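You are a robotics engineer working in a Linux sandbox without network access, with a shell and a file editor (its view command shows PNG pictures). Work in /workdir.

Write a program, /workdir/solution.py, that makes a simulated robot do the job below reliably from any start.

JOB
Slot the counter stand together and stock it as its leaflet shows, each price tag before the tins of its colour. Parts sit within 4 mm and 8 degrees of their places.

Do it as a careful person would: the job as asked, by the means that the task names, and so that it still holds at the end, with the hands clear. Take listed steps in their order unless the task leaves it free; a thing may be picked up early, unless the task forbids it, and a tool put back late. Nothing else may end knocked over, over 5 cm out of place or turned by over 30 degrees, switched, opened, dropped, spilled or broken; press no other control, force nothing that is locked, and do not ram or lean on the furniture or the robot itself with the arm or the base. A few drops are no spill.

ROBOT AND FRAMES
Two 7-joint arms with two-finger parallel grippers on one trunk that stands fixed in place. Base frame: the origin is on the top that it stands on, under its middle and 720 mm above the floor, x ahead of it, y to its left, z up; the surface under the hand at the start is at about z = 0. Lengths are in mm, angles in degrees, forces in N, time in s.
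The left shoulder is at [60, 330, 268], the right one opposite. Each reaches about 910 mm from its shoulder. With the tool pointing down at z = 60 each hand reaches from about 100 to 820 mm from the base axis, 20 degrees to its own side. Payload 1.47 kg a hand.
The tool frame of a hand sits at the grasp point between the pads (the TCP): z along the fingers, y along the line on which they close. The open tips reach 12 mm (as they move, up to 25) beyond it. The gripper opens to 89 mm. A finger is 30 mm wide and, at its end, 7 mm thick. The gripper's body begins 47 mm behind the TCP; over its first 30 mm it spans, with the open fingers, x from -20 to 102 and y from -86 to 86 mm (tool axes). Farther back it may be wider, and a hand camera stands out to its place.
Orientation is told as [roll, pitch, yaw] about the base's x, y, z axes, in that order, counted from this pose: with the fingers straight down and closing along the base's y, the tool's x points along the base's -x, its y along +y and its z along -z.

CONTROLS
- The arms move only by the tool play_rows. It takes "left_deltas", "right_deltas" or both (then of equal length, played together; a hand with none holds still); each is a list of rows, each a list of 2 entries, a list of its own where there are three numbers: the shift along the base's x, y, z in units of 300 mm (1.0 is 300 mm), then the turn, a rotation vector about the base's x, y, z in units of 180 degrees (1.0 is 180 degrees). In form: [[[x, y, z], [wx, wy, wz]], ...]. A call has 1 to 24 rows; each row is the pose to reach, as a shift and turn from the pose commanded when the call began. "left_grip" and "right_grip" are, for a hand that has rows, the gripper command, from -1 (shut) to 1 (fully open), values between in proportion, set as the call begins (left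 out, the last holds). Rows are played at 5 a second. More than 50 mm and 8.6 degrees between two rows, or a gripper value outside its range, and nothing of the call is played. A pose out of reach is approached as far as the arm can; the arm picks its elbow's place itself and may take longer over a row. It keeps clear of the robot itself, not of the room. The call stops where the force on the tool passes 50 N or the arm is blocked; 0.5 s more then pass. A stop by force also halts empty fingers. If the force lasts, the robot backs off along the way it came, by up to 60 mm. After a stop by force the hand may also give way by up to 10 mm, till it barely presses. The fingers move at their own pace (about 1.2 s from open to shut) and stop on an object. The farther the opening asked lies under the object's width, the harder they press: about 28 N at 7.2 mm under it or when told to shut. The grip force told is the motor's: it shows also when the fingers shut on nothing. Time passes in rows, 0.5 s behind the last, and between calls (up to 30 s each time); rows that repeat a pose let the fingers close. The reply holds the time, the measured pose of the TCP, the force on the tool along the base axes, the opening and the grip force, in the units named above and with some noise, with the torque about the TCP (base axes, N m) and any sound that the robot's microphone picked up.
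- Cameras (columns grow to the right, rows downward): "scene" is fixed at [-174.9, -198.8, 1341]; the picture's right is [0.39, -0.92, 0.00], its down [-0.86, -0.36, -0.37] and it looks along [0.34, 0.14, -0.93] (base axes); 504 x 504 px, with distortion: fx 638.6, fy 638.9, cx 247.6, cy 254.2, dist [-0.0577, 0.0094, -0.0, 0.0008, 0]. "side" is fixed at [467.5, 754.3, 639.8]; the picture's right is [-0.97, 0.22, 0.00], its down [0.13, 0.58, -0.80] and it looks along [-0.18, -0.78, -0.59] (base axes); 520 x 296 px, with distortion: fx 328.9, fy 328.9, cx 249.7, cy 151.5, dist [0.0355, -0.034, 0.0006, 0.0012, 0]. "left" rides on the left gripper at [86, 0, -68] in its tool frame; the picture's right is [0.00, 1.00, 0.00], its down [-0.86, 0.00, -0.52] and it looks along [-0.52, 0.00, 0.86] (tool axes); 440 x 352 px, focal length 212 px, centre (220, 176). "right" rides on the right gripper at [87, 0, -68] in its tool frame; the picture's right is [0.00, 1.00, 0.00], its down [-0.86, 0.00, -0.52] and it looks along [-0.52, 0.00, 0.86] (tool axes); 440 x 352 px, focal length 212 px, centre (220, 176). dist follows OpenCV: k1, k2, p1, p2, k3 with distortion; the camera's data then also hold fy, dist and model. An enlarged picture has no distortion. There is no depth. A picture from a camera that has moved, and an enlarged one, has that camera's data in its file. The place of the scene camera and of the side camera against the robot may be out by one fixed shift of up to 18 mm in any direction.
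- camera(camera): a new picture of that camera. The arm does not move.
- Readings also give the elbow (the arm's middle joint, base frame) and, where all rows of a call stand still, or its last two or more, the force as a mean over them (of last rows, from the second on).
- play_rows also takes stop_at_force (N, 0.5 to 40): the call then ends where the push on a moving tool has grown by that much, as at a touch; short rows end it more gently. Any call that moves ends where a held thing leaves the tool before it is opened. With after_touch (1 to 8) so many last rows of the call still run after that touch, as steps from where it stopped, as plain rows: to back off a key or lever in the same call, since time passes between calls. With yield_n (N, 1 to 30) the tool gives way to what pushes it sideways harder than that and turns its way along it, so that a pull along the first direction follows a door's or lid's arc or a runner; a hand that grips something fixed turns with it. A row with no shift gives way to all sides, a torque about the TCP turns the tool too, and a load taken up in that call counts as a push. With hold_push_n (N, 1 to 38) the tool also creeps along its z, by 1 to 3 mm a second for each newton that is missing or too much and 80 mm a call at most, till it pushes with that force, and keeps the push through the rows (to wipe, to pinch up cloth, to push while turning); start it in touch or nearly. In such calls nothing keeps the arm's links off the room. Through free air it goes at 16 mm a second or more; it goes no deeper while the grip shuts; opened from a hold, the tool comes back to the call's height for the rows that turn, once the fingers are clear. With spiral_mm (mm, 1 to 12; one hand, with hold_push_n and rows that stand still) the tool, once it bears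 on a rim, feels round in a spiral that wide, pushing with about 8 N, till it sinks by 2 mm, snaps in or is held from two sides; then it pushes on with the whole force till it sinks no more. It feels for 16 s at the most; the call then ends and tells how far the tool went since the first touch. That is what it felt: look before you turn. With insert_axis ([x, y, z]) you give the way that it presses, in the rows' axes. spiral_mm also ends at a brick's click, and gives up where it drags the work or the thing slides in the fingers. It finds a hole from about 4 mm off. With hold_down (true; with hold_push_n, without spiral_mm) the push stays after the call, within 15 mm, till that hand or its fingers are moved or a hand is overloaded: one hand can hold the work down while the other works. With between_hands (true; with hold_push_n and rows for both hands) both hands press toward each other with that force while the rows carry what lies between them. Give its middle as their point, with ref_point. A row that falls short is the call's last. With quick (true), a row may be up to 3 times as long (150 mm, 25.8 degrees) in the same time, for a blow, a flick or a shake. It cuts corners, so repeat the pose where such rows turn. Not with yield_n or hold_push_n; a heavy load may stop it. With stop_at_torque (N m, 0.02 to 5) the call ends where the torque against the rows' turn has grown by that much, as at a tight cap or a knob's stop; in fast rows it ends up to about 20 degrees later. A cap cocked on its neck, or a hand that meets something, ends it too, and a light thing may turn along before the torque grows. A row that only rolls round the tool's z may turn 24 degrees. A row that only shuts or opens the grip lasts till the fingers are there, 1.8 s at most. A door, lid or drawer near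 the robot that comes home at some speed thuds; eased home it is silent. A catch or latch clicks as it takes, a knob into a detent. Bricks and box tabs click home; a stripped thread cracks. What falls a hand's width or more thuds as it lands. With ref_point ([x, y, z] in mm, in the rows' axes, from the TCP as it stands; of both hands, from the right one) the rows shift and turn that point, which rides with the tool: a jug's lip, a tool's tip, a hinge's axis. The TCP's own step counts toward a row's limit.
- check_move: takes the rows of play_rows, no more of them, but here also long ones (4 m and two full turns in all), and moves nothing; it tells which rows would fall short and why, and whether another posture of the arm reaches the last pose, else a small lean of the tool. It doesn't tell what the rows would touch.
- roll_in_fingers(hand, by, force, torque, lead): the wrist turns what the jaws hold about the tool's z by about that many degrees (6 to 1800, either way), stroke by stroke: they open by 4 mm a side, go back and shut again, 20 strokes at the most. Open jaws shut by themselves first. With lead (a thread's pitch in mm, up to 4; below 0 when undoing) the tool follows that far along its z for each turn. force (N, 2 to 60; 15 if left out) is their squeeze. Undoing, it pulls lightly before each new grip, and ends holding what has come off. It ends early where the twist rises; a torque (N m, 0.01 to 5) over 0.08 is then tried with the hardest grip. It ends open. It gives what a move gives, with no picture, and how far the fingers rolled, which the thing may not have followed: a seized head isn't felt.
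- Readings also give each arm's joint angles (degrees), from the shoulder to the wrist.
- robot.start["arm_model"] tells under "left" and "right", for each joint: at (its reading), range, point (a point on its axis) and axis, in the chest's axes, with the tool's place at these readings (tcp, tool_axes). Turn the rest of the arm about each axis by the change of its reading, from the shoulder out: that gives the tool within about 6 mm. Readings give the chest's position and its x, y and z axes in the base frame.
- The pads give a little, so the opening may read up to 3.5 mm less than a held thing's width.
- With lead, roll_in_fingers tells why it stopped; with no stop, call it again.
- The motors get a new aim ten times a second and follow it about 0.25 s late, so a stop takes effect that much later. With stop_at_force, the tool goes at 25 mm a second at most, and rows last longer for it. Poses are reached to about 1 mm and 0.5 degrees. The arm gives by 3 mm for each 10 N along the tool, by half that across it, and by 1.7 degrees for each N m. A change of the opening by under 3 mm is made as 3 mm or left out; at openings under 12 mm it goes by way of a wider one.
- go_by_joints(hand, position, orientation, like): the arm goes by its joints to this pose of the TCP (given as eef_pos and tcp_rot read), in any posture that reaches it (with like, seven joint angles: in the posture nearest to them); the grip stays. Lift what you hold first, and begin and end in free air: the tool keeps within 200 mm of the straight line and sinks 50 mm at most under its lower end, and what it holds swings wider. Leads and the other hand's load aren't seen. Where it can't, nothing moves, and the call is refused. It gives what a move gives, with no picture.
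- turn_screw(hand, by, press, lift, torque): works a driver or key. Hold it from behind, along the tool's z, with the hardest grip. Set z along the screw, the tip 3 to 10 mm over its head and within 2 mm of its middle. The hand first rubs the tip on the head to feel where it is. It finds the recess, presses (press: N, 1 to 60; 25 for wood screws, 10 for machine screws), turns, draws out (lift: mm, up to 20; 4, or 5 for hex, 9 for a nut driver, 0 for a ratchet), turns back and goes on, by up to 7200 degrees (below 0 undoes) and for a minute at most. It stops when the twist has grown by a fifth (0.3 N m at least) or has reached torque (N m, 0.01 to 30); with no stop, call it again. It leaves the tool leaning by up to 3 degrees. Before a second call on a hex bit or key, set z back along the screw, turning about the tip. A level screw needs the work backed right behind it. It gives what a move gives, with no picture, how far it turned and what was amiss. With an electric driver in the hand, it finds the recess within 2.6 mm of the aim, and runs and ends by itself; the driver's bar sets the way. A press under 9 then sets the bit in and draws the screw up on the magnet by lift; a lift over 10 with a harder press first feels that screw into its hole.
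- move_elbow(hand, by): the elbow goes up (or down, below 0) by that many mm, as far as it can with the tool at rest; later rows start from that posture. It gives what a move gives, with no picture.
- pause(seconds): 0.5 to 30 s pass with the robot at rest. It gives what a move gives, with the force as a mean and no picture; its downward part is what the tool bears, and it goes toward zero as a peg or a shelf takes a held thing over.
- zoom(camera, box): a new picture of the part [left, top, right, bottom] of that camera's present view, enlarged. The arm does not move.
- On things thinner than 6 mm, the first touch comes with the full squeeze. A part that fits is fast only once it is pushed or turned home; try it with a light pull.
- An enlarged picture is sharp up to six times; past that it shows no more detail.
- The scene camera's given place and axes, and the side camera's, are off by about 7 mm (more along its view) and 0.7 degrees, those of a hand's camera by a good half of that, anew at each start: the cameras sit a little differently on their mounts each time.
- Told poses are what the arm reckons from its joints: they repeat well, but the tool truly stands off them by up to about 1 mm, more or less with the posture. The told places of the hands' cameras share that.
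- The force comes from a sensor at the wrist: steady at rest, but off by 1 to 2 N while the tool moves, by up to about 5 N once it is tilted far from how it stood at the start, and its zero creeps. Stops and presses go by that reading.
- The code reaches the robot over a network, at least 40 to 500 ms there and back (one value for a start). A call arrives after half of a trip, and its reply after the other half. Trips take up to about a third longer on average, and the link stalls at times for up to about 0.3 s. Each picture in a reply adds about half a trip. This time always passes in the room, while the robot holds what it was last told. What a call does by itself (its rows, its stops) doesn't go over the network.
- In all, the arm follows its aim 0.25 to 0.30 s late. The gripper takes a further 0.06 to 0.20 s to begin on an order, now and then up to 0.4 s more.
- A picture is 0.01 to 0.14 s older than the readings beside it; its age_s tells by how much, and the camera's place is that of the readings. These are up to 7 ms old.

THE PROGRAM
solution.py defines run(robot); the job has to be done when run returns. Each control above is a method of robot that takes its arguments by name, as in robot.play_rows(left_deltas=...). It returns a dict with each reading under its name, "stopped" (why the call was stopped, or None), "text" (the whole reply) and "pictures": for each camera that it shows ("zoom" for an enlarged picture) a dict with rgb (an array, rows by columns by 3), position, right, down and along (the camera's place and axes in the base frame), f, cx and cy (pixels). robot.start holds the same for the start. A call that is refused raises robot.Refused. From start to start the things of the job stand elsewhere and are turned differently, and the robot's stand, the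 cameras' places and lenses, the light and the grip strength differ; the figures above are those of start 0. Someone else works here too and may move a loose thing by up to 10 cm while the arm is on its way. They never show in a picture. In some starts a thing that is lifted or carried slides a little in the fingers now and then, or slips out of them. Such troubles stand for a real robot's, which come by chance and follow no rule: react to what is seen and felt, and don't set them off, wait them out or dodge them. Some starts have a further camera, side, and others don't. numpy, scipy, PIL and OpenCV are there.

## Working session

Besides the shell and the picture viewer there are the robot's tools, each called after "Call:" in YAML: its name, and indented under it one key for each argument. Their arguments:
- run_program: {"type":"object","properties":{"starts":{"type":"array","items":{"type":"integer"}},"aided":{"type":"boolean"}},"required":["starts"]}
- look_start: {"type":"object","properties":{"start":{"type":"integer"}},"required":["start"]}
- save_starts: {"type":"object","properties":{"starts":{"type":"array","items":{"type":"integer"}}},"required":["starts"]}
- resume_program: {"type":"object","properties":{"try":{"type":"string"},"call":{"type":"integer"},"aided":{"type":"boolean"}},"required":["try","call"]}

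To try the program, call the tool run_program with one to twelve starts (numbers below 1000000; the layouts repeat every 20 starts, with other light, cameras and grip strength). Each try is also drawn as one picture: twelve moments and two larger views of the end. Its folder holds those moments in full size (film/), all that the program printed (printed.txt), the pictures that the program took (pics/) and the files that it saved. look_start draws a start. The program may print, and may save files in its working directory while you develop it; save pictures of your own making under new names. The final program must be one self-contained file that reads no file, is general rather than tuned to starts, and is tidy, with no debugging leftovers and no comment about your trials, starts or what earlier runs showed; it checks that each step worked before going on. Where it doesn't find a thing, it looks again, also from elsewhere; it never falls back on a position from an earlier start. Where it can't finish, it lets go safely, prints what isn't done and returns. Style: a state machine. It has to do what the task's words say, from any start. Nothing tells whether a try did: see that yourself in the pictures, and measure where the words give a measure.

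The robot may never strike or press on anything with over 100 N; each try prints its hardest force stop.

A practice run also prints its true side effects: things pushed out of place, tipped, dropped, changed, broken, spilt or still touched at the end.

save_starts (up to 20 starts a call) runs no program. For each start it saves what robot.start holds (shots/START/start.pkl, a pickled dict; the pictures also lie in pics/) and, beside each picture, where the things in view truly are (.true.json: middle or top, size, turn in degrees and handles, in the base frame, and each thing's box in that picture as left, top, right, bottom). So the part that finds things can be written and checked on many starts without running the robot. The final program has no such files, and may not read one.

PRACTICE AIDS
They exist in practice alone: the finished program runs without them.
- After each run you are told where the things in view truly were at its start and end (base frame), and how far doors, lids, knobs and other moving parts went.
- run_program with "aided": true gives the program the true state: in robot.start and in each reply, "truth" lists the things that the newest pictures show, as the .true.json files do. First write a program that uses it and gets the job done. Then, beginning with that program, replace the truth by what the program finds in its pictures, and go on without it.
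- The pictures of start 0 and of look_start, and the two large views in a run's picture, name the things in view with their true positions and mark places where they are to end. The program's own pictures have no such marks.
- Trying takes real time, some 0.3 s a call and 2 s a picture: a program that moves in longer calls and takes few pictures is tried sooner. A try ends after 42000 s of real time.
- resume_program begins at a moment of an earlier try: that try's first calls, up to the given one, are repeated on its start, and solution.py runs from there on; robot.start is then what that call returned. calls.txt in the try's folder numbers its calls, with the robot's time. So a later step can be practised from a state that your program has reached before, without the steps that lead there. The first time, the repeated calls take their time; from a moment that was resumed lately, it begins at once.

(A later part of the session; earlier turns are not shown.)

```bash
cd /workdir && cat src/90_job.py
```

```text
# ----------------------------------------------------------- state machine

class State(Enum):
    """Each state is the name of its method in Job."""
    DRAW_IN = "draw_in"
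    CALIBRATE = "calibrate"
    CHART = "chart"
    CHOOSE = "choose"
    REACH = "reach"
    GRASP = "grasp"
    SHIFT = "shift"
    DRAG = "drag"
    CARRY = "carry"
    HAND_OVER = "hand_over"
    AIM = "aim"
    LOWER = "lower"
    PRESS = "press"
    EASE_OFF = "ease_off"
    SET_DOWN = "set_down"
    LOOK_AGAIN = "look_again"
    RELEASE = "release"
    CHECK = "check"
    INSPECT = "inspect"
    RECOVER = "recover"
    GIVE_UP = "give_up"
    DONE = None


class Job:
    """The state machine. Each state does one step, checks it, and returns the next state."""

    GOOD_FIT, TRUE_FIT = (3.2, 6.5), (2.4, 1.5)  # by how far a part may be shifted and turned in its seat
    MOST_MISSES, MOST_TRIES, MOST_SETBACKS = 12, 12, 40  # in a move, at a seat, and in all
    FIRST_LIFT, HEAVY = RIB_TOP - RACK_TOP + 6, 3  # just out of a groove; more newtons than any part weighs
    NUDGES = 1.5 * np.array([0 * X, 0 * X, X, -X, Y, -Y])  # added to the aim, after so many misses

    def __init__(self, robot):
        self.cell = Cell(robot)
        self.layout = self.planner = None
        self.seats, self.move = [], None
        self.spot = None  # the tool pose at which the hand is to work next
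        self.resume, self.setbacks, self.misses = State.DRAW_IN, 0, 0

    def run(self, state=State.DRAW_IN):
        while state is not State.DONE and self.setbacks <= self.MOST_SETBACKS:
            try:
                state = getattr(self, state.value)()
            except (Setback, ValueError) as setback:  # a fit fails where the views show too little
                print(f"Setback: {setback}.")
                self.setbacks, self.cell.whim = self.setbacks + 1, min(self.cell.whim + 12, 48)
                state = State.RECOVER if self.setbacks < self.MOST_SETBACKS else State.GIVE_UP

    # getting to know the place

    def draw_in(self):
        for arm in self.cell.arms.values():
            arm.draw_in()
        self.resume = State.CALIBRATE
        return self.resume

    def calibrate(self):
        """Find the stand's foot, and by it how the cameras sit."""
        self.cell.forget()
        self.layout = Layout(self.cell)
        self.planner = Planner(self.cell, self.layout)
        self.layout.take_overview()
        self.layout.find_anywhere(self.layout.foot, np.arange(0, 360, 7.5))
        self.layout.calibrate()
        return State.CHART

    def chart(self):
        """Read the leaflet, and find the parts and what stands round them."""
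        self.layout.find_surroundings()
        self.layout.find_boards()
        self.layout.find_goods()
        self.seats = seats_for(self.layout.flavours)
        self.resume, self.cell.whim, self.layout.overview = State.INSPECT, 0, []
        return State.CHOOSE

    # one part

    def choose(self):
        """Plan a move for the first seat that is still empty."""
        seat = next((seat for seat in self.seats if seat.part is None), None)
        if seat is None:
            return State.INSPECT
        seat.tries += 1
        if seat.tries > self.MOST_TRIES:
            return State.GIVE_UP
        self.layout.update(seat.name)
        self.move, self.misses = self.planner.next_move(seat), 0
        return State.REACH

    def hover(self, pose, grip):
        """Bring the hand over the place where it holds the part in that pose."""
        arm, part, tool = self.move.arm, self.move.part, pose @ grip
        self.spot = tool
        height = clear_height(part.shape, pose, [body for body in self.cell.obstacles() if body is not part])
        arm.travel(*posture(arm.hand, moved(tool, np.outer((height, height / 2, 0), way_up(tool)))))

    def second_look(self, pose, towards):
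        """A station of the other hand's camera, or else of the scene's, to see the part at about that pose."""
        arm = self.move.arm
        busy = posture(arm.hand, moved(pose @ self.move.grip, np.outer((0, 70, 140), Z)))
        try:
            return self.cell.look(edge_points(self.move.part), towards, [arm.other],
                                  np.vstack([arm.joints, busy[~np.isnan(busy[:, 0])]]))
        except Unseen:
            return self.cell.station("scene")

    def confirm(self):
        """Measure the loose part under the hand; False if it isn't there."""
        cell, part = self.cell, self.move.part
        views = cell.shoot(cell.station(self.move.arm.hand), part.corners, 1)
        if share_in_sight(views, part, cell.known()) < 0.15:
            views += cell.shoot(self.second_look(part.pose, SLANTS), part.corners, 1)
        return self.layout.confirm(views, part, resting_play(part))

    def reach(self):
        """Bring the hand over the part, and see that nothing has been moved meanwhile."""
        move, planned = self.move, self.move.part.pose
        move.arm.set_gap(move.width + move.play)
        self.hover(planned, move.grip)
        if not self.layout.audit(self.cell.shoot(self.cell.station(move.arm.hand))):
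            return State.CHOOSE
        if not self.confirm() or np.greater(apart(planned, move.part.pose), (6, 20)).any():
            return State.CHOOSE
        return State.DRAG if move.drags else State.GRASP

    @staticmethod
    def close_on(move, pose):
        """Bring the fingers round the part, which has that pose, and shut them."""
        arm, tool = move.arm, pose @ move.grip
        arm.glide(moved(tool, 45 * way_up(tool)), 15)
        arm.feel_to(tool, 4)
        arm.set_gap(0)
        if not -3.5 < arm.gap - move.width < 3:
            arm.set_gap(max(arm.gap, move.width) + move.play)
            raise Setback(f"the fingers missed the {move.part.name}")
        arm.other.load = None
        arm.load, arm.hold = move.part, inv(move.grip)

    @staticmethod
    def let_go(move):
        arm = move.arm
        arm.load = None
        arm.set_gap(move.width + move.play)
        arm.glide(moved(arm.target, 45 * way_up(arm.target)), 8)

    def check_hold(self):
        arm = self.move.arm
        if arm.gap < max(self.move.width / 2, self.move.width - 6):
            self.layout.lose(arm.load)
            arm.load = self.spot = None
            raise Setback(f"the {self.move.part.name} slipped out of the fingers")

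    def nudge(self):
        return self.NUDGES[self.misses % len(self.NUDGES)]

    def height(self):
        """How high the part is over its goal."""
        return self.move.part.place[2] - self.move.goal[2, 3]

    def offset(self):
        """How far the part is beside its goal."""
        return norm((self.move.part.pose - self.move.goal)[:2, 3])

    def engaged(self):
        """Whether the part is so far in its seat that pulling it out could take others along."""
        move = self.move
        return bool(move.seat and self.height() < 0.55 * move.seat.lead and self.offset() < 7
                    and apart(move.part.pose, move.goal)[1] < 12)

    def cramped(self):
        """Whether the hand, as it now holds the part, would have no room at the goal."""
        arm = self.move.arm
        return hand_room((self.move.goal @ inv(arm.hold))[None], arm.gap, self.cell.obstacles())[0] < -1

    def grasp(self):
        """Take the part and lift it clear, unless it only has to be set right in its seat."""
        move, arm, source = self.move, self.move.arm, self.layout.squared(self.move.part, self.move.grip)
        self.close_on(move, source)
        if self.engaged():
            return State.AIM
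        tool, idle, racked = arm.target, arm.force[2], self.layout.in_rack(move.part)
        arm.feel_to(moved(tool, self.FIRST_LIFT * Z), force=15)
        self.check_hold()
        if racked and idle - arm.force[2] > self.HEAVY:
            arm.glide(tool, 3, stop_at_force=8)
            self.let_go(move)
            raise Setback(f"the rack hangs on the {move.part.name}")
        if move.shifts:
            return State.SHIFT
        arm.glide(moved(tool, clear_height(move.part.shape, source, self.cell.obstacles()) * Z), 15)
        return State.CARRY

    def shift(self):
        """Move a board along its row of the rack, just over the groove, at whose end its slots would catch."""
        move, arm = self.move, self.move.arm
        start = arm.target @ arm.hold
        step = start[:3, 0] * (start[:3, 0] @ (move.goal - start)[:3, 3])
        move.goal = moved(start, step - self.FIRST_LIFT * Z)
        arm.feel_to(moved(arm.target, step), force=4)
        return State.SET_DOWN

    def drag(self):
        """Press the fingertips on a fallen board and draw it along; then it has to be looked for anew."""
        move, arm, part = self.move, self.move.arm, self.move.part
        arm.feel_to(part.pose @ move.grip)
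        if not arm.glide(moved(arm.target, -22 * Z), 2, stop_at_force=4):
            raise Setback(f"the fingers missed the {part.name}")
        arm.glide(moved(arm.target, (move.goal - part.pose)[:3, 3] * [1, 1, 0]), 4, hold_push_n=6)
        arm.glide(moved(arm.target, 45 * Z), 10)
        part.pose, self.spot = move.goal, None
        self.layout.lose(part)
        return State.CHOOSE

    def carry(self):
        """Take the part to over its goal, and feel that it is still in the fingers."""
        move = self.move
        self.check_hold()
        self.hover(move.goal, inv(move.arm.hold))
        self.check_hold()
        if move.then or move.seat:
            return State.HAND_OVER if move.then else State.AIM
        return State.LOOK_AGAIN if move.part.shape is TIN and not self.misses else State.SET_DOWN

    def measure_hold(self, station, reach):
        """Learn from the station and the hand's own camera how the part sits in the fingers; False if it's unseen."""
        cell, arm, part = self.cell, self.move.arm, self.move.part
        views = cell.shoot(station, part.corners, 1) + cell.shoot(cell.station(arm.hand), part.corners, 1)
        self.check_hold()
        return self.layout.find_in_fingers(views, arm, reach)

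    def hand_over(self):
        """Hold the part out, measure it, and take it with the other hand."""
        cell, part, give, take = self.cell, self.move.part, self.move, self.move.then
        give.arm.glide(give.goal @ inv(give.arm.hold), 15)
        take.arm.set_gap(take.width + 2 * take.play)
        tool = part.pose @ take.grip
        start = posture(take.arm.hand, moved(tool, [PASSING_WAY * way_up(tool)]))[0]
        take.arm.follow(None if np.isnan(start[0]) else take.arm.route(start))
        if not self.measure_hold(cell.station(take.arm.hand), 12):
            raise Setback(f"the {part.name} is not seen in the fingers")
        self.close_on(take, part.pose)
        self.move, self.misses = take, 0
        self.let_go(give)
        give.arm.park()
        return State.CARRY

    def watch(self):
        """Views of the seat and the part, from the working hand and from the other one."""
        move, arm, cell = self.move, self.move.arm, self.cell
        corners = apply(move.goal, move.part.shape.corners)
        points = np.vstack([corners, corners + (move.seat.lead + 6) * Z, move.goal[:3, 3] + grid(*[(-40, 40)] * 3)])
        views, ways = cell.shoot(cell.station(arm.hand), points, 1), move.seat.watched_from(self.layout.foot)
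        for towards in [ways] if share_in_sight(views, move.part, cell.known()) > 0.1 else [ways[:1], ways[-1:]]:
            views += cell.shoot(self.second_look(move.goal, towards), points, 1)
        return self.layout.anchored(views)

    def aim(self):
        """Come down to just over the seat, and measure how the part hangs against it."""
        move, arm, part, foot = self.move, self.move.arm, self.move.part, self.layout.foot
        in_foot, before = inv(foot.pose) @ move.goal, foot.pose
        if self.height() > move.seat.lead + 8:
            self.layout.follow_foot(self.cell.shoot(self.cell.station(arm.hand)))
            move.goal = foot.pose @ in_foot
            if apart(before, foot.pose)[0] > 8:
                return State.CARRY
            if arm.glide(moved(move.goal @ inv(arm.hold), (move.seat.lead + 6) * Z), 5, stop_at_force=5):
                self.misses += 1
                arm.glide(moved(arm.tool, 8 * Z))
        self.check_hold()
        merit = self.layout.gauge(self.watch(), part, held_play(arm.hold),
                                  slid(arm.tool, arm.hold, 32 if self.misses else 16))
        move.goal = foot.pose @ in_foot
        self.check_hold()
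        if merit < 0.8 * self.layout.SURE:
            raise Setback(f"the {part.name} is not seen in the fingers")
        arm.hold = inv(arm.tool) @ part.pose
        if self.cramped():
            raise Setback(f"the {part.name} has slid too far in the fingers")
        return State.LOWER

    def lower(self):
        """Lead the part into its seat with a light touch; if it hangs far beside that, it is raised first."""
        move, arm = self.move, self.move.arm
        if self.offset() > 7:
            lowest = move.part.corners[:, 2].min() - apply(move.goal, move.part.shape.corners)[:, 2].min()
            arm.glide(moved(arm.target, max(move.seat.lead + 4 - lowest, 0) * Z), 5)
        weight, force = arm.force[2], min(8 + 2 * self.misses, 18)
        for offset in move.seat.way_from(self.height()):
            tool = moved(move.goal @ inv(arm.hold), self.layout.foot.pose[:3, :3] @ (offset + self.nudge()))
            if arm.glide(tool, 2, stop_at_force=force) or arm.force[2] > weight + force:
                return State.EASE_OFF
        return State.PRESS

    def press(self):
        """Press the part down until it bears, and tell by the depth whether it is home."""
        move, arm = self.move, self.move.arm
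        weight = arm.force[2]
        for force in move.seat.pushes:
            stopped = arm.glide(moved(move.goal @ inv(arm.hold), -(5 + 0.45 * force) * Z), 2, stop_at_force=force)
            self.check_hold()
            if self.height() < 1.5:
                break
        if self.height() > (4 if move.part.shape is TIN else 2.5) or not (stopped or arm.force[2] > weight + 3):
            return State.EASE_OFF
        if arm.force[2] > weight + 2:
            arm.glide(moved(arm.tool, 0.5 * Z))
        return State.RELEASE

    def ease_off(self):
        """Draw back a little from what is in the part's way, to measure again."""
        self.check_hold()
        self.misses += 1
        if self.misses >= len(self.NUDGES):
            raise Setback(f"the {self.move.part.name} did not go home")
        self.move.arm.glide(moved(self.move.arm.tool, 8 * Z))
        return State.AIM

    def set_down(self):
        """Let the part down in a spare place until it bears; at the last try, however high or low that is."""
        move, arm, last = self.move, self.move.arm, self.misses >= self.MOST_MISSES
        tool, weight = move.goal @ pose_of(self.nudge()) @ inv(arm.hold), arm.force[2]
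        bears = (arm.glide(moved(tool, self.FIRST_LIFT * Z), 4, stop_at_force=5)
                 or arm.glide(moved(tool, -(tool[2, 3] if last else 8) * Z), 2, stop_at_force=4)
                 or arm.force[2] > weight + 2)
        self.check_hold()
        if last or bears and self.height() <= (13 if move.part in self.layout.boards else 22):
            return State.RELEASE
        return State.LOOK_AGAIN

    def look_again(self):
        """Measure a part that may have slid in the fingers; if it sits badly or keeps missing, it is put aside."""
        move, arm, pose = self.move, self.move.arm, self.move.part.pose
        self.misses += 1
        arm.rise()
        self.measure_hold(self.second_look(move.goal, [1.1 * Z + side * pose[:3, 1] for side in (-1, 1)]), 32)
        if self.misses > 2 or self.cramped() or apart(inv(move.grip), arm.hold)[1] > 25:
            arm.sore_spots.append(self.spot)
            self.move = self.planner.put_aside(move) or move
        return State.CARRY

    def release(self):
        self.let_go(self.move)
        return State.CHECK

    def check(self):
        """See how the part has come to rest; where it did not go home, the stand may be to blame."""
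        move, arm, part = self.move, self.move.arm, self.move.part
        if move.seat is None:
            part.pose = move.goal
            self.confirm()
        elif not self.shows(self.watch(), part, move.seat):
            self.layout.lose(part)
        elif self.accept(part, move.seat):
            self.cell.whim = 0
        self.spot = None
        arm.rise()
        return State.INSPECT if self.misses > 2 else State.CHOOSE

    def shows(self, views, part, seat):
        """Measure a part that rests in or by its seat; False if the views don't show it."""
        layout = self.layout
        return layout.gauge(views, part, resting_play(part), seat.snags(part, layout.foot)) > layout.SURE

    def sits(self, part, seat):
        """Whether the part is in the seat; the sides have to stand true until the header is on."""
        pose = inv(self.layout.foot.pose @ seat.pose) @ part.pose
        # Slots, rings and floors leave little play, so what seems to go against them is partly an error of sight.
        shift = norm(pose[:3, 3] * (1 if part.shape is TAG else 0.7, 0.7, 1 if pose[2, 3] > 0 else 0.5))
        turn = max(angle(pose[:3, 2], Z), 0 if part.shape is TIN else angle(np.abs(pose[:3, 0]), X))
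        strict = part.shape is SIDE and len(self.layout.built()) <= 3
        return np.less((shift, turn), self.TRUE_FIT if strict else self.GOOD_FIT).all()

    def accept(self, part, seat):
        """Count the part as built in if it sits, and else as loose."""
        seat.part = part if self.sits(part, seat) else None
        part.rest_on(seat.part and self.layout.foot)
        return seat.part is part

    # the end, and trouble

    def inspect(self):
        """Look over all that is in or by its seat, twice if in doubt; what doesn't sit is done again."""
        layout = self.layout
        doubts = [(part, seat) for seat in self.seats for part in self.cell.known()
                  if part.name == seat.name and apart(layout.foot.pose @ seat.pose, part.pose)[0] < 15]
        for last in (False, True):
            views = layout.look_at_stand(0.5 * last) if doubts or not last else []
            for part, seat in list(doubts):
                start = part.pose
                if not self.shows(views, part, seat):
                    part.pose = start
                    if last:
                        layout.lose(part)
                        seat.part = None
                elif self.accept(part, seat):
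                    doubts.remove((part, seat))
        if not all(seat.part for seat in self.seats):
            return State.CHOOSE
        for arm in self.cell.arms.values():
            arm.park()
        print("The stand is built and stocked.")
        return State.DONE

    def recover(self):
        """Get the hands clear; then go on with the part in hand, or else take stock."""
        move = self.move
        holds = move and move.arm.load
        if holds:
            self.check_hold()
            if self.engaged():
                return State.RELEASE
        for arm in self.cell.arms.values():
            arm.rise()
        if holds:
            return State.LOOK_AGAIN
        if self.spot is not None:
            move.arm.sore_spots.append(self.spot)
            self.spot = None
            if move.part.pose is not None:
                self.layout.lose(move.part)
        return self.resume

    def give_up(self):
        """Set down what is held, clear the hands and tell what is left to do."""
        if self.move and self.move.arm.load:
            arm, aside = self.move.arm, not self.engaged() and self.planner.put_aside(self.move)
            with suppress(Setback):
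                if aside:
                    self.hover(aside.goal, aside.grip)
            with suppress(Setback):
                arm.glide(moved(arm.tool, -arm.load.corners[:, 2].min() * Z), 3, stop_at_force=4)
                self.let_go(self.move)
        for arm in self.cell.arms.values():
            with suppress(Setback):
                arm.rise()
                arm.park()
        left = [seat.name for seat in self.seats if seat.part is None] if self.seats else ["the whole stand"]
        print("Not done:", ", ".join(left) or "the last look over the stand")
        return State.DONE


def run(robot):
    Job(robot).run()
```

```bash
cd /workdir && cat src/60_cell.py src/65_seats.py; sed -n 95,141p src/30_kinematics.py; cat /tmp/h.py; cat /tmp/r.py
```

```text
# -------------------------------------------------------------------- cell

class Cell:
    """The robot, its cameras, and the model of what stands round it."""

    def __init__(self, robot):
        self.robot, self.readings = robot, dict(robot.start)
        self.arms = {hand: Arm(self, hand) for hand in HANDS}
        self.whim = 0  # how much chance has a say in where to look from
        self.margin = 1  # the least room for the fingers in a planned grip
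        self.forget()
        self.mounts = {hand: inv(arm.tool) @ self.cameras[hand].whole.eye for hand, arm in self.arms.items()}

    def forget(self):
        """Know nothing but the robot, and its cameras as they are told."""
        self.cameras = {name: Camera(name, picture) for name, picture in self.robot.start["pictures"].items()}
        self.bodies = [Body("pole", POLE, pose=np.eye(4))]
        self.keep_out = [HEAD, LOW_ZONE, TALL_ZONE]

    def call(self, control, **arguments):
        try:
            reply = getattr(self.robot, control)(**arguments)
        except self.robot.Refused as refusal:
            raise Setback(f"{control} was refused: {refusal}") from refusal
        self.readings.update(reply)
        for arm in self.arms.values():
            if arm.load is not None:
                arm.load.pose = arm.tool @ arm.hold
        return reply

    def known(self):
        return [body for body in self.bodies if body.own_pose is not None]

    def standing(self):
        loads = [arm.load for arm in self.arms.values()]
        return [body for body in self.known() if body not in loads]

    def zones(self):
        return [Body("zone", shape, pose=np.eye(4)) for shape in self.keep_out]

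    def obstacles(self):
        return self.standing() + self.zones()

    def station(self, name):
        """Where the camera stands, once the arms have come to rest."""
        camera = self.cameras[name]
        self.call("pause", seconds=1.3)
        if name in HANDS:
            camera.whole.station.pose = self.arms[name].tool @ self.mounts[name]
        return Station(camera, camera.whole.station.pose,
                       [screen for arm in self.arms.values() for screen in arm.screens(name)])

    def shoot(self, station, points=None, grain=0.5):
        """Up to four enlarged views that cover the points, at about `grain` mm a pixel or finer."""
        whole = station.camera.whole
        boxes = [np.r_[0, 0, whole.size]]
        if points is not None:
            pixels, margin = whole.pixels(points), 2 + 8 / whole.pixel_size(points.mean(0))
            low = np.clip(pixels.min(0) - margin, 0, whole.size)
            size = np.clip(pixels.max(0) + margin, 0, whole.size) - low
            zoom = np.clip(whole.pixel_size(points.mean(0)) / grain, 1, 6)
            counts = np.clip(np.ceil(size * zoom / whole.size - 0.2), 1, 2)
            half = whole.size * np.clip((size / counts / whole.size).max(), 1 / 6, 1) / 2
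            middles = np.clip(low + (grid(*map(np.arange, counts)) + 0.5) * size / counts, half, whole.size - half)
            boxes = np.hstack([middles - half, middles + half])
        return [View(station, self.call("zoom", camera=station.camera.name, box=box.tolist())["pictures"]["zoom"])
                for box in boxes]

    def viewpoints(self, arm, points, towards):
        """Postures from which the arm's camera sees the points, each with a cost, the best first."""
        middle = (points.min(0) + points.max(0)) / 2
        nearest = max(1.7 * norm(points - middle).max(), 190)
        ways = grid(np.arange(0, 360, 20), (15, 30, 45, 60))
        ways = np.vstack([Rotation.from_euler("ZY", ways, degrees=True).apply(Z), unit(towards)])
        offsets = np.vstack([ways * (nearest + more) for more in (0, 70, 160, 270)])
        bodies = self.known() + arm.other.screens(arm.hand)
        here = arm.tool @ self.mounts[arm.hand]
        into_tool = inv(self.mounts[arm.hand] @ pose_of(turn=10 * X))
        rolls = pose_of(turn=np.outer(np.arange(0, 360, 20), Z))
        joints, costs = [], []
        for index, offset in enumerate([here[:3, 3] - middle, *offsets]):
            astray = angle(offset, np.array(towards)).min()
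            if astray > 75:
                continue
            tools = frame(middle + offset, X, -offset) @ rolls @ into_tool if index else arm.tool[None]
            postures = posture(arm.hand, tools) if index else arm.joints[None]
            usable = ~np.isnan(postures[:, 0])
            if not usable.any():
                continue
            hidden = np.any([body.hides(middle + offset, points, -0.3) for body in bodies], 0)
            local = apply(inv(tools[usable] @ self.mounts[arm.hand]), points)
            beside = (np.abs(local[..., :2] / np.maximum(local[..., 2:], 1) + (0, 0.2)) > (1, 0.62)).any(-1)
            joints.append(postures[usable])
            costs.append(astray + 90 * (hidden | beside).mean(-1) + 0.03 * norm(offset) + 10 * bool(index)
                         + self.whim * CHANCE.random()
                         + 0.05 * np.abs(postures[usable] - arm.joints).max(-1)
                         + 0.1 * angle(tools[usable, :3, 2], -Z)
                         + 0.08 * np.maximum(SENSE[arm.hand] * tools[usable, 1, 3], 0))
        if not costs:
            return []
        joints, costs = np.vstack(joints), np.concatenate(costs)
        return [(costs[index], arm, joints[index]) for index in np.argsort(costs)]

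    def look(self, points, towards, arms=None, busy=None):
        """Bring a hand's camera to where it sees the points, from about one of the directions.

        With `busy`, the other arm stays where it is and keeps room for these postures.
        """
        choices = [choice for arm in arms or self.arms.values()
                   for choice in self.viewpoints(arm, points[thinned(len(points), 60)], towards)]
        tries = 0
        for _, arm, joints in sorted(choices, key=lambda choice: choice[0]):
            if busy is not None and arm.other.elbow_room(busy, joints).min() < 35:
                continue
            if np.array_equal(joints, arm.joints):
                return self.station(arm.hand)
            if tries < 5 and arm.rooms(joints[None], busy is None).min() > 35:
                tries += 1
                way = arm.route(joints, busy is None)
                if way is None:
                    continue
                if busy is None:
                    arm.travel(joints)
                else:
                    arm.follow(way)
                return self.station(arm.hand)
        raise Unseen("no place to look from")


# ------------------------------------------------------------------- seats

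@dataclass
class Seat:
    """A part's place in the stand, in the foot's frame."""
    name: str
    pose: np.ndarray
    way_in: np.ndarray  # offsets from the place, from just clear of the seat to past all that may catch
    pushes: tuple = (15, 24)  # the forces to try in pressing the part home
    part: Body = None
    tries: int = 0

    @property
    def lead(self):
        return self.way_in[0, 2]

    def way_from(self, height):
        """What is left of the way in, for a part at that height."""
        passed = max((self.way_in[:, 2] >= height).sum(), 1)
        return [np.minimum(self.way_in[passed - 1], (np.inf, np.inf, height)), *self.way_in[passed:]]

    def poses(self, shape):
        """The part's poses in this seat that look alike, each with a cost for facing another way."""
        turns = span(180, 18)[1:] if shape is TIN else np.array([0] if shape is SIDE else [0, 180])
        return [(self.pose @ pose_of(turn=turn * Z), 0.06 * abs(turn)) for turn in turns]

    def snags(self, part, foot):
        """Poses in which the part may be left hanging in this seat, with one end too high or both."""
        home = min((foot.pose @ pose for pose, _ in self.poses(part.shape)), key=lambda pose: apart(pose, part.pose)[1])
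        left, right = grid(*[np.arange(0, self.lead, 1.5)] * 2).T
        pitches, bottom = np.degrees(np.arctan2(left - right, 2 * part.shape.high[0])), part.shape.low * Z
        ways = (itertools.product([0 * X], yaws(np.arange(0, 180, 30))[:, :3, 1]) if part.shape is TIN
                else itertools.product(np.outer((-2, 0, 2), X), [Y]))
        return np.vstack([home @ pose_of(bottom + shift + np.outer(left + right, Z / 2), np.outer(pitches, axis))
                          for shift, axis in ways]) @ pose_of(-bottom)

    def watched_from(self, foot):
        """Directions from which a part in this seat shows its face."""
        turns = (-35, 0, 35, 145, 180, 215) if "board" in self.name else (-50, -25, 0, 25, 50)
        return [(foot.pose @ self.pose @ pose_of(turn=turn * Z))[:3, :3] @ (0, -1, 0.9) for turn in turns]


def seats_for(flavours):
    """The seats in the order of the leaflet's steps, for the flavours from left to right."""
    def straight(first_mouth, last_mouth):
        return np.outer((first_mouth + 4, last_mouth - 6), Z)

    side_z, groove, clip = PLATE_TOP + SIDE.high[2], GROOVE_TOP - PLATE_TOP, 2 * TAG_HALF[2] - TAG_BRIDGE
    seats = [Seat("side board", pose_of((x, 0, side_z), 90 * Z), straight(groove, groove))
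             for x in (-GROOVE_X, GROOVE_X)]
    for name in ("header", "middle", "front"):
        (y, floor), (height, depth) = SIDE_SLOTS[name], CROSS_BOARDS[name]
        top = side_z + floor - depth + height
        way_in = straight(side_rim(y + MOUTH_HALF) - floor + depth, side_rim(y) - floor)
        if name == "header":  # the sides rock until it holds them, so it straddles them behind their slots first
            way_in = np.array([way_in[0] + 4 * Y, (0, 4, depth - 6), (0, 0.5, depth - 11), way_in[1]])
        seats.append(Seat(f"{name} board", pose_of((0, y, top - height / 2)), way_in))
    columns = list(zip(flavours, (-RING_X, 0, RING_X)))
    seats += [Seat(f"{flavour} tag", pose_of((x, y, top + TAG_BRIDGE - TAG_HALF[2])), straight(clip, clip))
              for flavour, x in columns]
    ring = straight(RING_HEIGHT, RING_HEIGHT + 2)
    return seats + [Seat(f"{flavour} tin", pose_of((x, row, floor + TIN_HEIGHT / 2)), ring, (8, 16))
                    for row, floor in ((RING_Y, STEP_TOP), (-RING_Y, PLATE_TOP)) for flavour, x in columns]


    good = in_range(joints) & (norm(link_poses(hand, joints)[-1][:, :3, 3] - tools[:, :3, 3]) < 1)
    joints[~good] = np.nan
    return joints


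def tip_reach(gap):
    """How far the finger tips stand beyond the TCP at this opening."""
    return np.sqrt(54.7**2 - (gap / 2 - 9.5) ** 2) - 29.7


HOUSING = Shape([Solid(np.vstack([grid((-20, 31), (-46, 46), [-44]), grid((-23, 34), (-52, 52), [-58]),
                                  grid((-38, 38), (-46, 46), [-150])])),
                 box((-55, -28), (-18, 18), (-118, -78))], step=6)
CAMERA_CASE = Shape([slab([(72, -78), (95, -64), (108, -84), (85, -97)], (-15, 15)),
                     slab([(34, -112), (34, -124), (84, -92), (79, -82)], (-6, 6))], step=6)


@lru_cache(maxsize=None)
def fingers(gap):
    tip, inner = tip_reach(gap), gap / 2
    knuckle_y = np.interp(gap, (0, 45, 89), (51, 70, 85))
    knuckle_z = np.interp(gap, (0, 22, 67, 89), (-33, -37, -53, -63))
    plate = [(-16, tip - 39), (-16, tip - 3), (-13, tip), (13, tip), (16, tip - 3), (16, tip - 39)]
    joint = [(inner + 2, tip - 39), (inner + 15, tip - 40), (inner + 16, tip - 50),
             (inner / 2 + 22, -48), (inner / 2 + 8, -48)]
    knuckle = [(inner + 14, tip - 42), (knuckle_y, knuckle_z), (knuckle_y, knuckle_z - 6),
               (48, knuckle_z - 26), (inner + 14, -48)]
    solids = []
    for side in (-1, 1):
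        solids += [slab(plate, (side * inner, side * (inner + 6))),
                   box((-8.3, 8.3), (side * (inner + 6), side * (inner + 12.5)), (tip - 40, tip - 7.5)),
                   Solid([(x, side * y, z) for y, z in joint for x in (-16, 16)]),
                   Solid([(x, side * y, z) for y, z in knuckle for x in (-8, 8)])]
    return Shape(solids, step=2.5)


@lru_cache(maxsize=None)
def gripper_balls(gap):
    """Small balls that cover the gripper's surface."""
    middles, radii = [], []
    for shape, cell, radius in ((fingers(gap), 4, 0.5), (HOUSING, 9, 3), (CAMERA_CASE, 9, 4)):
        _, kept = np.unique(np.floor(shape.feelers / cell), axis=0, return_index=True)
        middles.append(shape.feelers[kept])
        radii.append(np.full(len(kept), radius))
    return np.vstack(middles), np.concatenate(radii)


import sys
exec(open('/workdir/dev/lib.py').read().replace('/workdir/src/',sys.argv[1])); exec(open('/workdir/dev/hook.py').read())
for d,s in (('055_start111',170),('056_start201',67),('057_start205',74),('057_start205',139),('057_start205',141)):
    job=_revive(pickle.load(open(f'/workdir/runs/{d}/jobs.pkl','rb'))[s][2],None); m=job.move; a=m.arm; got=[]
    a.travel=lambda *g:got.extend(g); job.hover(m.goal,inv(a.hold)); ends=np.array([a.joints,got[0]]); t=time.time()
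    print(d,s,m.part.name,a.hand,ends.astype(int).tolist(),link_poses(a.hand,ends)[-1][:,:3,3].astype(int).tolist(),a.rooms(ends,True)[1:4].T.astype(int).tolist(),sum(a.route(got[0],True) is not None for _ in range(8)),'of 8',int(time.time()-t)//8,'s')
exec(open('/workdir/dev/rv.py').read()); _ECHO=False
ENDW=float(os.environ["E"]); rows={}; QUAD=float(os.environ.get("Q",0.02))
class Got(Exception): pass
def follow(a,way):
    if way is None: raise Setback('none')
    if a.load is not None: raise Got(way)
    a.cell.readings[a.hand+'_joint angles']=way[-1]
Arm.follow=follow
for d in sorted(glob.glob('/workdir/runs/05[3-7]*')+glob.glob('/workdir/runs/061*')):
    for s,j in enumerate(pickle.load(open(d+'/jobs.pkl','rb'))):
        if j[0]!='carry': continue
        job=_revive(j[2],None); m=job.move; t=time.process_time()
        try: job.hover(m.goal,inv(m.arm.hold))
        except Got as g: way=g.args[0]
        except Setback as e: print(d[-12:],s,e); continue
        P=link_poses(m.arm.hand,np.vstack([np.linspace(a,b,20) for a,b in zip(way[:-1],way[1:])]))[-1][:,:3,3]; L=norm(np.diff(P,axis=0))
        rows.setdefault(m.part.name.split()[1],[]).append((len(way)-1,sum(len(strides(a,b,True)) for a,b in zip(way[:-1],way[1:])),P[:,2].max(),(L*P[1:,2]).sum()/max(L.sum(),1e-6),L.sum(),10*(time.process_time()-t)))
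        if P[:,2].max()>420 and len(sys.argv)>1: print(d[-12:],s,m.part.name,m.arm.hand,link_poses(m.arm.hand,way)[-1][:,:3,3].astype(int).tolist())
print('legs strides zmax zmean length cpu*10')
for k,v in rows.items(): print(k,len(v),*np.percentile(v,[50,75,90,100],axis=0).round().astype(int))
```

```bash
cd /workdir && sed -n 215,512p src/80_layout.py
```

```text
    def find_surroundings(self):
        self.read_leaflet()
        self.find_crates()
        self.find_anywhere(self.rack, np.arange(-180, 0, 7.5))
        self.cell.keep_out = [HEAD, LOW_ZONE]

    # loose parts

    def ways_to_rest(self, part, near, reach):
        """How a part may rest, the likeliest first: places, turns, play, and a bonus to its merit."""
        def anywhere(step, heights):
            return self.places(step, heights, near, reach)

        half = part.shape.high
        if part in self.last_seen:
            last = self.last_seen[part]
            nearby = last[:3, 3] + grid(span(9, 3), span(9, 3), span(4, 4))
            yield nearby, moved(last, -last[None, :3, 3]), 3 * ANY_WAY, 0.02
        if part.shape is TIN:
            yield anywhere(6, [half[2] + 2]), yaws([-90]), (5, 5, 2, 0.5, 0.5, 0), 0.08
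            yield anywhere(7, [half[1] + 2]), tilted(180, 12, [90]), (5, 2, 5, 2, 7, 0), 0
        elif part.shape is TAG:
            rail = grid(span(100, 3), [RAIL_Y], [RAIL_TOP + TAG_BRIDGE - half[2]])
            yield apply(self.tray.pose, rail), yaws([heading(self.tray.pose)]), (3, 2, 1, 1, 0.3, 1), 0.1
            yield anywhere(5, [half[2] + 2]), tilted(180, 15, [0]), (4, 4, 2, 1, 0.3, 8), 0.04
            yield anywhere(5, [half[1] + 2]), tilted(180, 15, [90]), (4, 2, 4, 1, 8, 0.3), 0.04
            yield anywhere(5, [half[2]]), tilted(180, 15, (-60, -30, 30, 60)), (4, 4, 4, 15, 6, 10), 0
        else:
            rows = apply(self.rack.pose, grid(span(120, 6), span(100, 3), [RACK_TOP + half[2]]))
            ways = heading(self.rack.pose) + np.array([0, 180] if part.shape is SIDE else [0])
            yield rows, yaws(*(way + span(4, 2) for way in ways)), (5, 2.5, 0.5, 0.3, 0.2, 1), 0.1
            yield anywhere(10, [half[1] + 2]), tilted(360, 8, (-90, 90)), (8, 2, 8, 1, 5, 1), 0
            yield anywhere(10, [RIB_TOP - 10, RIB_TOP + 2]), tilted(360, 8, (-90, 90)), (8, 10, 8, 10, 5, 7), -0.01
        if part in self.last_seen or part in self.missing:
            for heights in np.arange(10, 130, 12).reshape(2, -1):
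                yield anywhere(12, heights), ANY_TURN, np.repeat([min(0.3 * norm(half), 9), 10], 3), -0.04

    def find_part(self, views, part, near=None, reach=0):
        """Search for a part round a place, or all over the work area."""
        results, part.base = [(0, None)], None
        for places, turns, play, bonus in self.ways_to_rest(part, near, reach):
            merit = search(views, part, self.cell.known(), places, turns, np.array(play))
            if merit > self.FOUND:
                doubtful = part in self.last_seen and merit < self.PLAIN
                results.append((merit + (min(bonus, 0.02) if doubtful else bonus), part.pose))
            if bonus >= 0.08 and merit + bonus > self.PLAIN + 0.2 * (part in self.last_seen):
                break
        part.pose = best_of(results)[1]
        return part.pose is not None

    def find_boards(self):
        views = self.from_two_sides(apply(self.rack.pose, grid((-130, 130), (-100, 100), (8, 130))),
                                    [(-0.15, 0.45, 1), (-0.15, -0.45, 1)])
        for board in self.boards:
            self.find_part(views, board)
        climb(views, self.rack, self.cell.known(), np.array([9, 9, 0, 0, 0, 2]))
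        self.reconcile(views, [self.rack, *self.boards])

    def find_goods(self):
        for views in self.wider_looks():
            found = [tin.place for tin in self.tins if self.find_part(views, tin)]
            if len(found) > 2:
                break
        else:
            raise Unseen("the tins are not to be seen")
        middle = np.mean(found, 0) * [1, 1, 0] - 30 * X
        views = self.from_two_sides(middle + grid((-130, 110), (-140, 170), (12, 60)), [(0, 0.4, 1), (0, -0.4, 1)])
        views += [view for view in self.overview if view.camera.name == "scene"]
        for tin in self.tins:
            if tin.pose is None or not self.confirm(views, tin, np.array([3, 3, 2, 0.3, 0.3, 0])):
                self.find_part(views, tin, middle, 230)
        self.find_tray(views, middle)
        self.reconcile(views, [self.tray, *self.tins])
        for tag in self.tags:
            self.find_part(views, tag, self.tray.place, 230)

    def find_tray(self, views, near):
        """Its rail hardly shows, so the tins tell which way it faces: they stand towards its back."""
        tray, play = self.tray, np.array([8, 8, 0, 0, 0, 4])
        if not self.find(views, tray, self.places(8, near=near, reach=80), yaws(np.arange(-180, 0, 6)), play, 4, 0.2):
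            raise Unseen("the tray is not to be seen")
        if sum(apply(inv(tray.pose), tin.place)[1] for tin in self.tins if tin.pose is not None) < 0:
            tray.pose = tray.pose @ pose_of(turn=180 * Z)
            climb(views, tray, self.cell.known(), play / 2)

    def reconcile(self, views, bodies):
        """Fit the bodies and the places of the cameras together, so that the views agree."""
        bodies = [body for body in bodies if body.pose is not None]
        fit(views, bodies, self.cell.known(), {**{view.station: 2 * self.STATION_PLAY for view in views},
                                               **{body: resting_play(body) for body in bodies}}, (3, 2, 1.5, 1))

    def lose(self, part):
        """Take a part out of the model, and remember where to look for it."""
        self.last_seen[part], self.cell.keep_out = part.pose, [HEAD, LOW_ZONE]
        part.base = None
        part.pose = None

    def confirm(self, views, part, play):
        """Fit a part to the views; it counts as lost if they don't show it about where it should be."""
        start = part.pose
        if climb(views, part, self.cell.known(), play) > self.SURE:
            if part.shape is TIN and part in self.last_seen and upside_down(views, part, self.cell.known()):
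                part.pose = part.pose @ pose_of(turn=180 * X)
            return True
        part.pose = start
        self.lose(part)
        return False

    def audit(self, views):
        """Lose each loose part that the views should show but don't, or whose rack has moved; True if there is none."""
        bodies, start = self.cell.known(), self.rack.pose
        loose = [part for part in self.cell.standing() if part in self.parts and part.base is None]
        if set(loose) & set(self.boards) and share_in_sight(views, self.rack, bodies) > 0.1:
            self.follow(views, self.rack)
        missing = [part for part in loose if part in self.boards and apart(start, self.rack.pose)[0] > 6
                   or share_in_sight(views, part, bodies) > 0.2
                   and evidence(views, part, bodies, part.pose[None], 2).prod() < self.ABSENT**2]
        for part in missing:
            self.lose(part)
        return not missing

    def follow(self, views, body):
        """Search round its place for a thing that holds parts, in case it has been moved."""
        bodies = self.cell.known()
        merit, start = climb(views, body, bodies, np.array([3, 3, 0, 0, 0, 1])), body.pose
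        if search(views, body, bodies, self.places(6, near=body.place, reach=115),
                  yaws(heading(start) + span(40, 5)), np.array([5, 5, 0, 0, 0, 3])) < max(merit + 0.08, 0.25):
            body.pose = start

    def look_round(self, part):
        """Look closely where a part was last seen, for it and for all that has been moved; True if it is found."""
        holder = self.rack if part in self.boards else self.tray
        near = self.last_seen.get(part, holder.pose)[:3, 3]
        views = self.from_two_sides(around(near, 150, 70), CHANCE.permutation(SLANTS)[:3] + 0.4 * Z)
        self.audit(views)
        for body in (self.foot, self.rack, self.tray):
            if share_in_sight(views, body, self.cell.known()) > 0.4:
                self.follow(views, body)
        for lost in self.parts:
            if lost is part or lost.own_pose is None and lost not in self.missing:
                self.find_part(views, lost, near, 220)
                if lost.pose is not None and norm((lost.place - near)[:2]) > 130 and not self.stands_ready(lost):
                    self.lose(lost)
        return part.pose is not None

    def seek(self, part):
        """Look for a lost part where it was last seen, and then all over the work area."""
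        for arm in self.cell.arms.values():
            arm.rise()
        last = self.last_seen.get(part)
        if self.look_round(part) or self.last_seen.get(part) is not last and self.look_round(part):
            return
        self.missing.add(part)
        self.take_overview()
        for views in self.wider_looks():
            if self.find_part(views, part):
                self.lose(part)
                if self.look_round(part):
                    self.missing.remove(part)
                    break
        self.overview = []

    def study(self, part):
        """Look closely at the ends of a part that lies about, to learn just how it lies and which way up."""
        cell, views, half = self.cell, [], part.shape.high
        length = np.eye(3)[half.argmax()]
        for end in (-length, length):
            face = apply(part.pose, (half.max() + 1) * end + 0.7 * grid(*[span(1, 1)] * 3) * half * (1 - length))
            views += cell.shoot(cell.look(face, [0.7 * part.pose[:3, :3] @ end + Z]),
                                apply(part.pose, part.shape.corners + 6 * unit(part.shape.corners)))
        results, stations = [], {view.station: self.STATION_PLAY for view in views}
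        for level, turn in itertools.product((False, True), [0] if part.shape in (TIN, SIDE) else (0, 180)):
            part.pose = best_of(results or [(0, part.pose)])[1] @ pose_of(turn=turn * X)
            if level:
                part.pose = levelled(part.pose)
            turns = 0.3 + 4 * np.abs(part.pose[2, :3]) if level else (8, 4, 4)
            climb(views, part, cell.known(), np.r_[4, 4, 5, turns])
            fit(views, [part], cell.known(), {part: np.r_[3, 3, 3, turns], **stations})
            merit = evidence(views, part, cell.known(), part.pose[None], 0.3).mean()
            results.append((merit + (0.03 * part.pose[2, 2] + 0.04 * level) * (part.shape is TAG), part.pose))
        part.pose = best_of(results)[1]
        if part.shape is TIN:
            part.pose = frame(part.place, Z + 0.01 * X, part.pose[:3, 2])
        return self.confirm(views, part, 0.3 * ANY_WAY)

    def find_in_fingers(self, views, arm, reach):
        """Learn how the arm's load sits, be it even swung round between the pads; False if the views don't tell."""
        part, bodies, results = arm.load, self.cell.known(), [(self.SURE, arm.load.pose)]
        for swing in span(105, 35):
            poses = slid(arm.tool, arm.hold, reach, swing)
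            part.pose = poses[len(poses) // 2]
            scan(views, part, bodies, poses, 1 + reach / 20)
            scan(views, part, bodies, slid(arm.tool, inv(arm.tool) @ part.pose, 0.45 * reach), 1.2)
            merit = climb(views, part, bodies, 2.5 * ANY_WAY)
            doubt = 0.0007 * abs(swing) / np.clip(share_in_sight(views, part, bodies), 0.1, 1) ** 2
            results.append((merit - doubt, part.pose))
        merit, part.pose = best_of(results)
        arm.hold = inv(arm.tool) @ part.pose
        return merit > self.SURE

    def squared(self, part, grip):
        """The part's pose, turned about the grip, without the slight tilt that its measurement may have."""
        level = levelled(part.pose)
        if apart(level, part.pose)[1] > 4.5 and not self.in_rack(part):
            return part.pose
        return moved(level, (part.pose @ grip - level @ grip)[:3, 3])

    def in_rack(self, part):
        return part in self.boards and self.stands_ready(part) and self.rack.distance(part.place * [[1, 1, 0]])[0] < 1

    def stands_ready(self, part):
        """Whether a part stands upright; a tag has to be on the tray's rail as well."""
        pose = inv(self.tray.pose) @ part.pose
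        return pose[2, 2] > 0.97 and (part.shape is not TAG or abs(pose[1, 3] - RAIL_Y) < 4 and pose[2, 3] > 21)

    def loose(self, name):
        return [part for part in self.cell.known() if part.name == name and part.base is None]

    def update(self, name):
        """Find what is lost, and make sure of the next part if it lies about."""
        for part in 2 * self.parts:
            if part.own_pose is None and (part.name == name or part not in self.missing):
                self.seek(part)
        if not self.loose(name):
            raise Unseen(f"the {name} is not to be seen")
        self.cell.keep_out = [HEAD]
        for part in self.loose(name):
            if not self.stands_ready(part) and not self.study(part):
                raise Unseen(f"the {name} is not where it was")

    # the stand

    def built(self):
        return [self.foot] + [part for part in self.parts if part.base is self.foot]

    def register(self, views):
        """Shift the stand to where the first view has it, and the other views, which count too, to agree with that."""
        bodies, shifts, scores = self.cell.known(), grid(span(8, 1), span(8, 1), [0]), {}
        for view, body in itertools.product(views, self.built()):
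            length = len(view.outline(body, bodies)[0]) * body.shape.step
            edges = evidence([view], body, bodies, moved(body.pose, shifts), 1)[0]
            scores[view.station] = scores.get(view.station, 100) + length * edges
        first, trust = scores.pop(views[0].station), 1 - 0.3 * np.tanh((norm(shifts[:, None] - shifts) / 4) ** 2)
        joint = first + sum((trust * score).max(-1) for score in scores.values())
        best = (joint * (1 - 0.015 * norm(shifts))).argmax()
        self.foot.pose = moved(self.foot.pose, shifts[best])
        for station, score in scores.items():
            station.pose = moved(station.pose, shifts[best] - shifts[(trust[best] * score).argmax()])

    def stand_shows(self, views):
        """Fit the stand to the views; True if they show it about where it should be."""
        foot, bodies = self.foot, self.cell.known()
        self.register(views)
        fit(views, self.built(), bodies, {foot: np.array([3, 3, 0.5, 0, 0, 0.6])}, (2.5, 1.5))
        merits = [merit_of(views, body, bodies) for body in self.built() if share_in_sight(views, body, bodies) > 0.1]
        return bool(merits) and max(np.median(merits), merits[0] - 0.1) > self.SURE

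    def follow_foot(self, views):
        """Make sure where the stand is; it may have been moved."""
        foot = self.foot
        foot.pose = start = pose_of(foot.place * [1, 1, 0], heading(foot.pose) * Z)
        if not self.stand_shows(views):
            self.follow(views, foot)
            if not self.stand_shows(views):
                foot.pose = start
                raise Unseen("the stand is not where it was")

    def look_at_stand(self, aside):
        """Views of all that is built, from the front, or so much aside of it, and from behind."""
        self.follow_foot(self.cell.shoot(self.cell.look(around(self.foot.place, 190, 60), [Z])))
        points = np.vstack([edge_points(body, 16) for body in self.built()])
        return self.anchored(self.from_two_sides(points, [self.foot.pose[:3, :3] @ (aside, -0.7, 1)]))

    def frames(self, views):
        """The play of the stand and of the views, in the frame of the first view."""
        stations = {view.station: self.STATION_PLAY / 2 for view in views if view.station is not views[0].station}
        return {self.foot: np.array([0.25, 0.25, 0.15, 0.03, 0.03, 0.15]), **stations}

    def anchored(self, views):
        """The views, after they and the stand have been brought to agree."""
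        self.register(views)
        fit(views, self.built(), self.cell.known(), self.frames(views), (2.5, 1.5, 1))
        return views

    def gauge(self, views, part, play, poses=()):
        """Measure a part against the stand in anchored views; returns the part's merit."""
        bodies = self.cell.known()
        results = [(climb(views, part, bodies, scope) + bonus, part.pose)
                   for scope, bonus in ((play / 4, 0.02), (play, 0), (play + 3, -0.03))]
        if len(poses):
            scan(views, part, bodies, poses, 1.5)
            results.append((climb(views, part, bodies, play / 2) - 0.02, part.pose))
        part.pose = best_of(results)[1]
        fit(views, [*self.built(), part], bodies, {**self.frames(views), part: play / 2}, (1.5, 1, 0.7))
        return merit_of(views, part, bodies)
```

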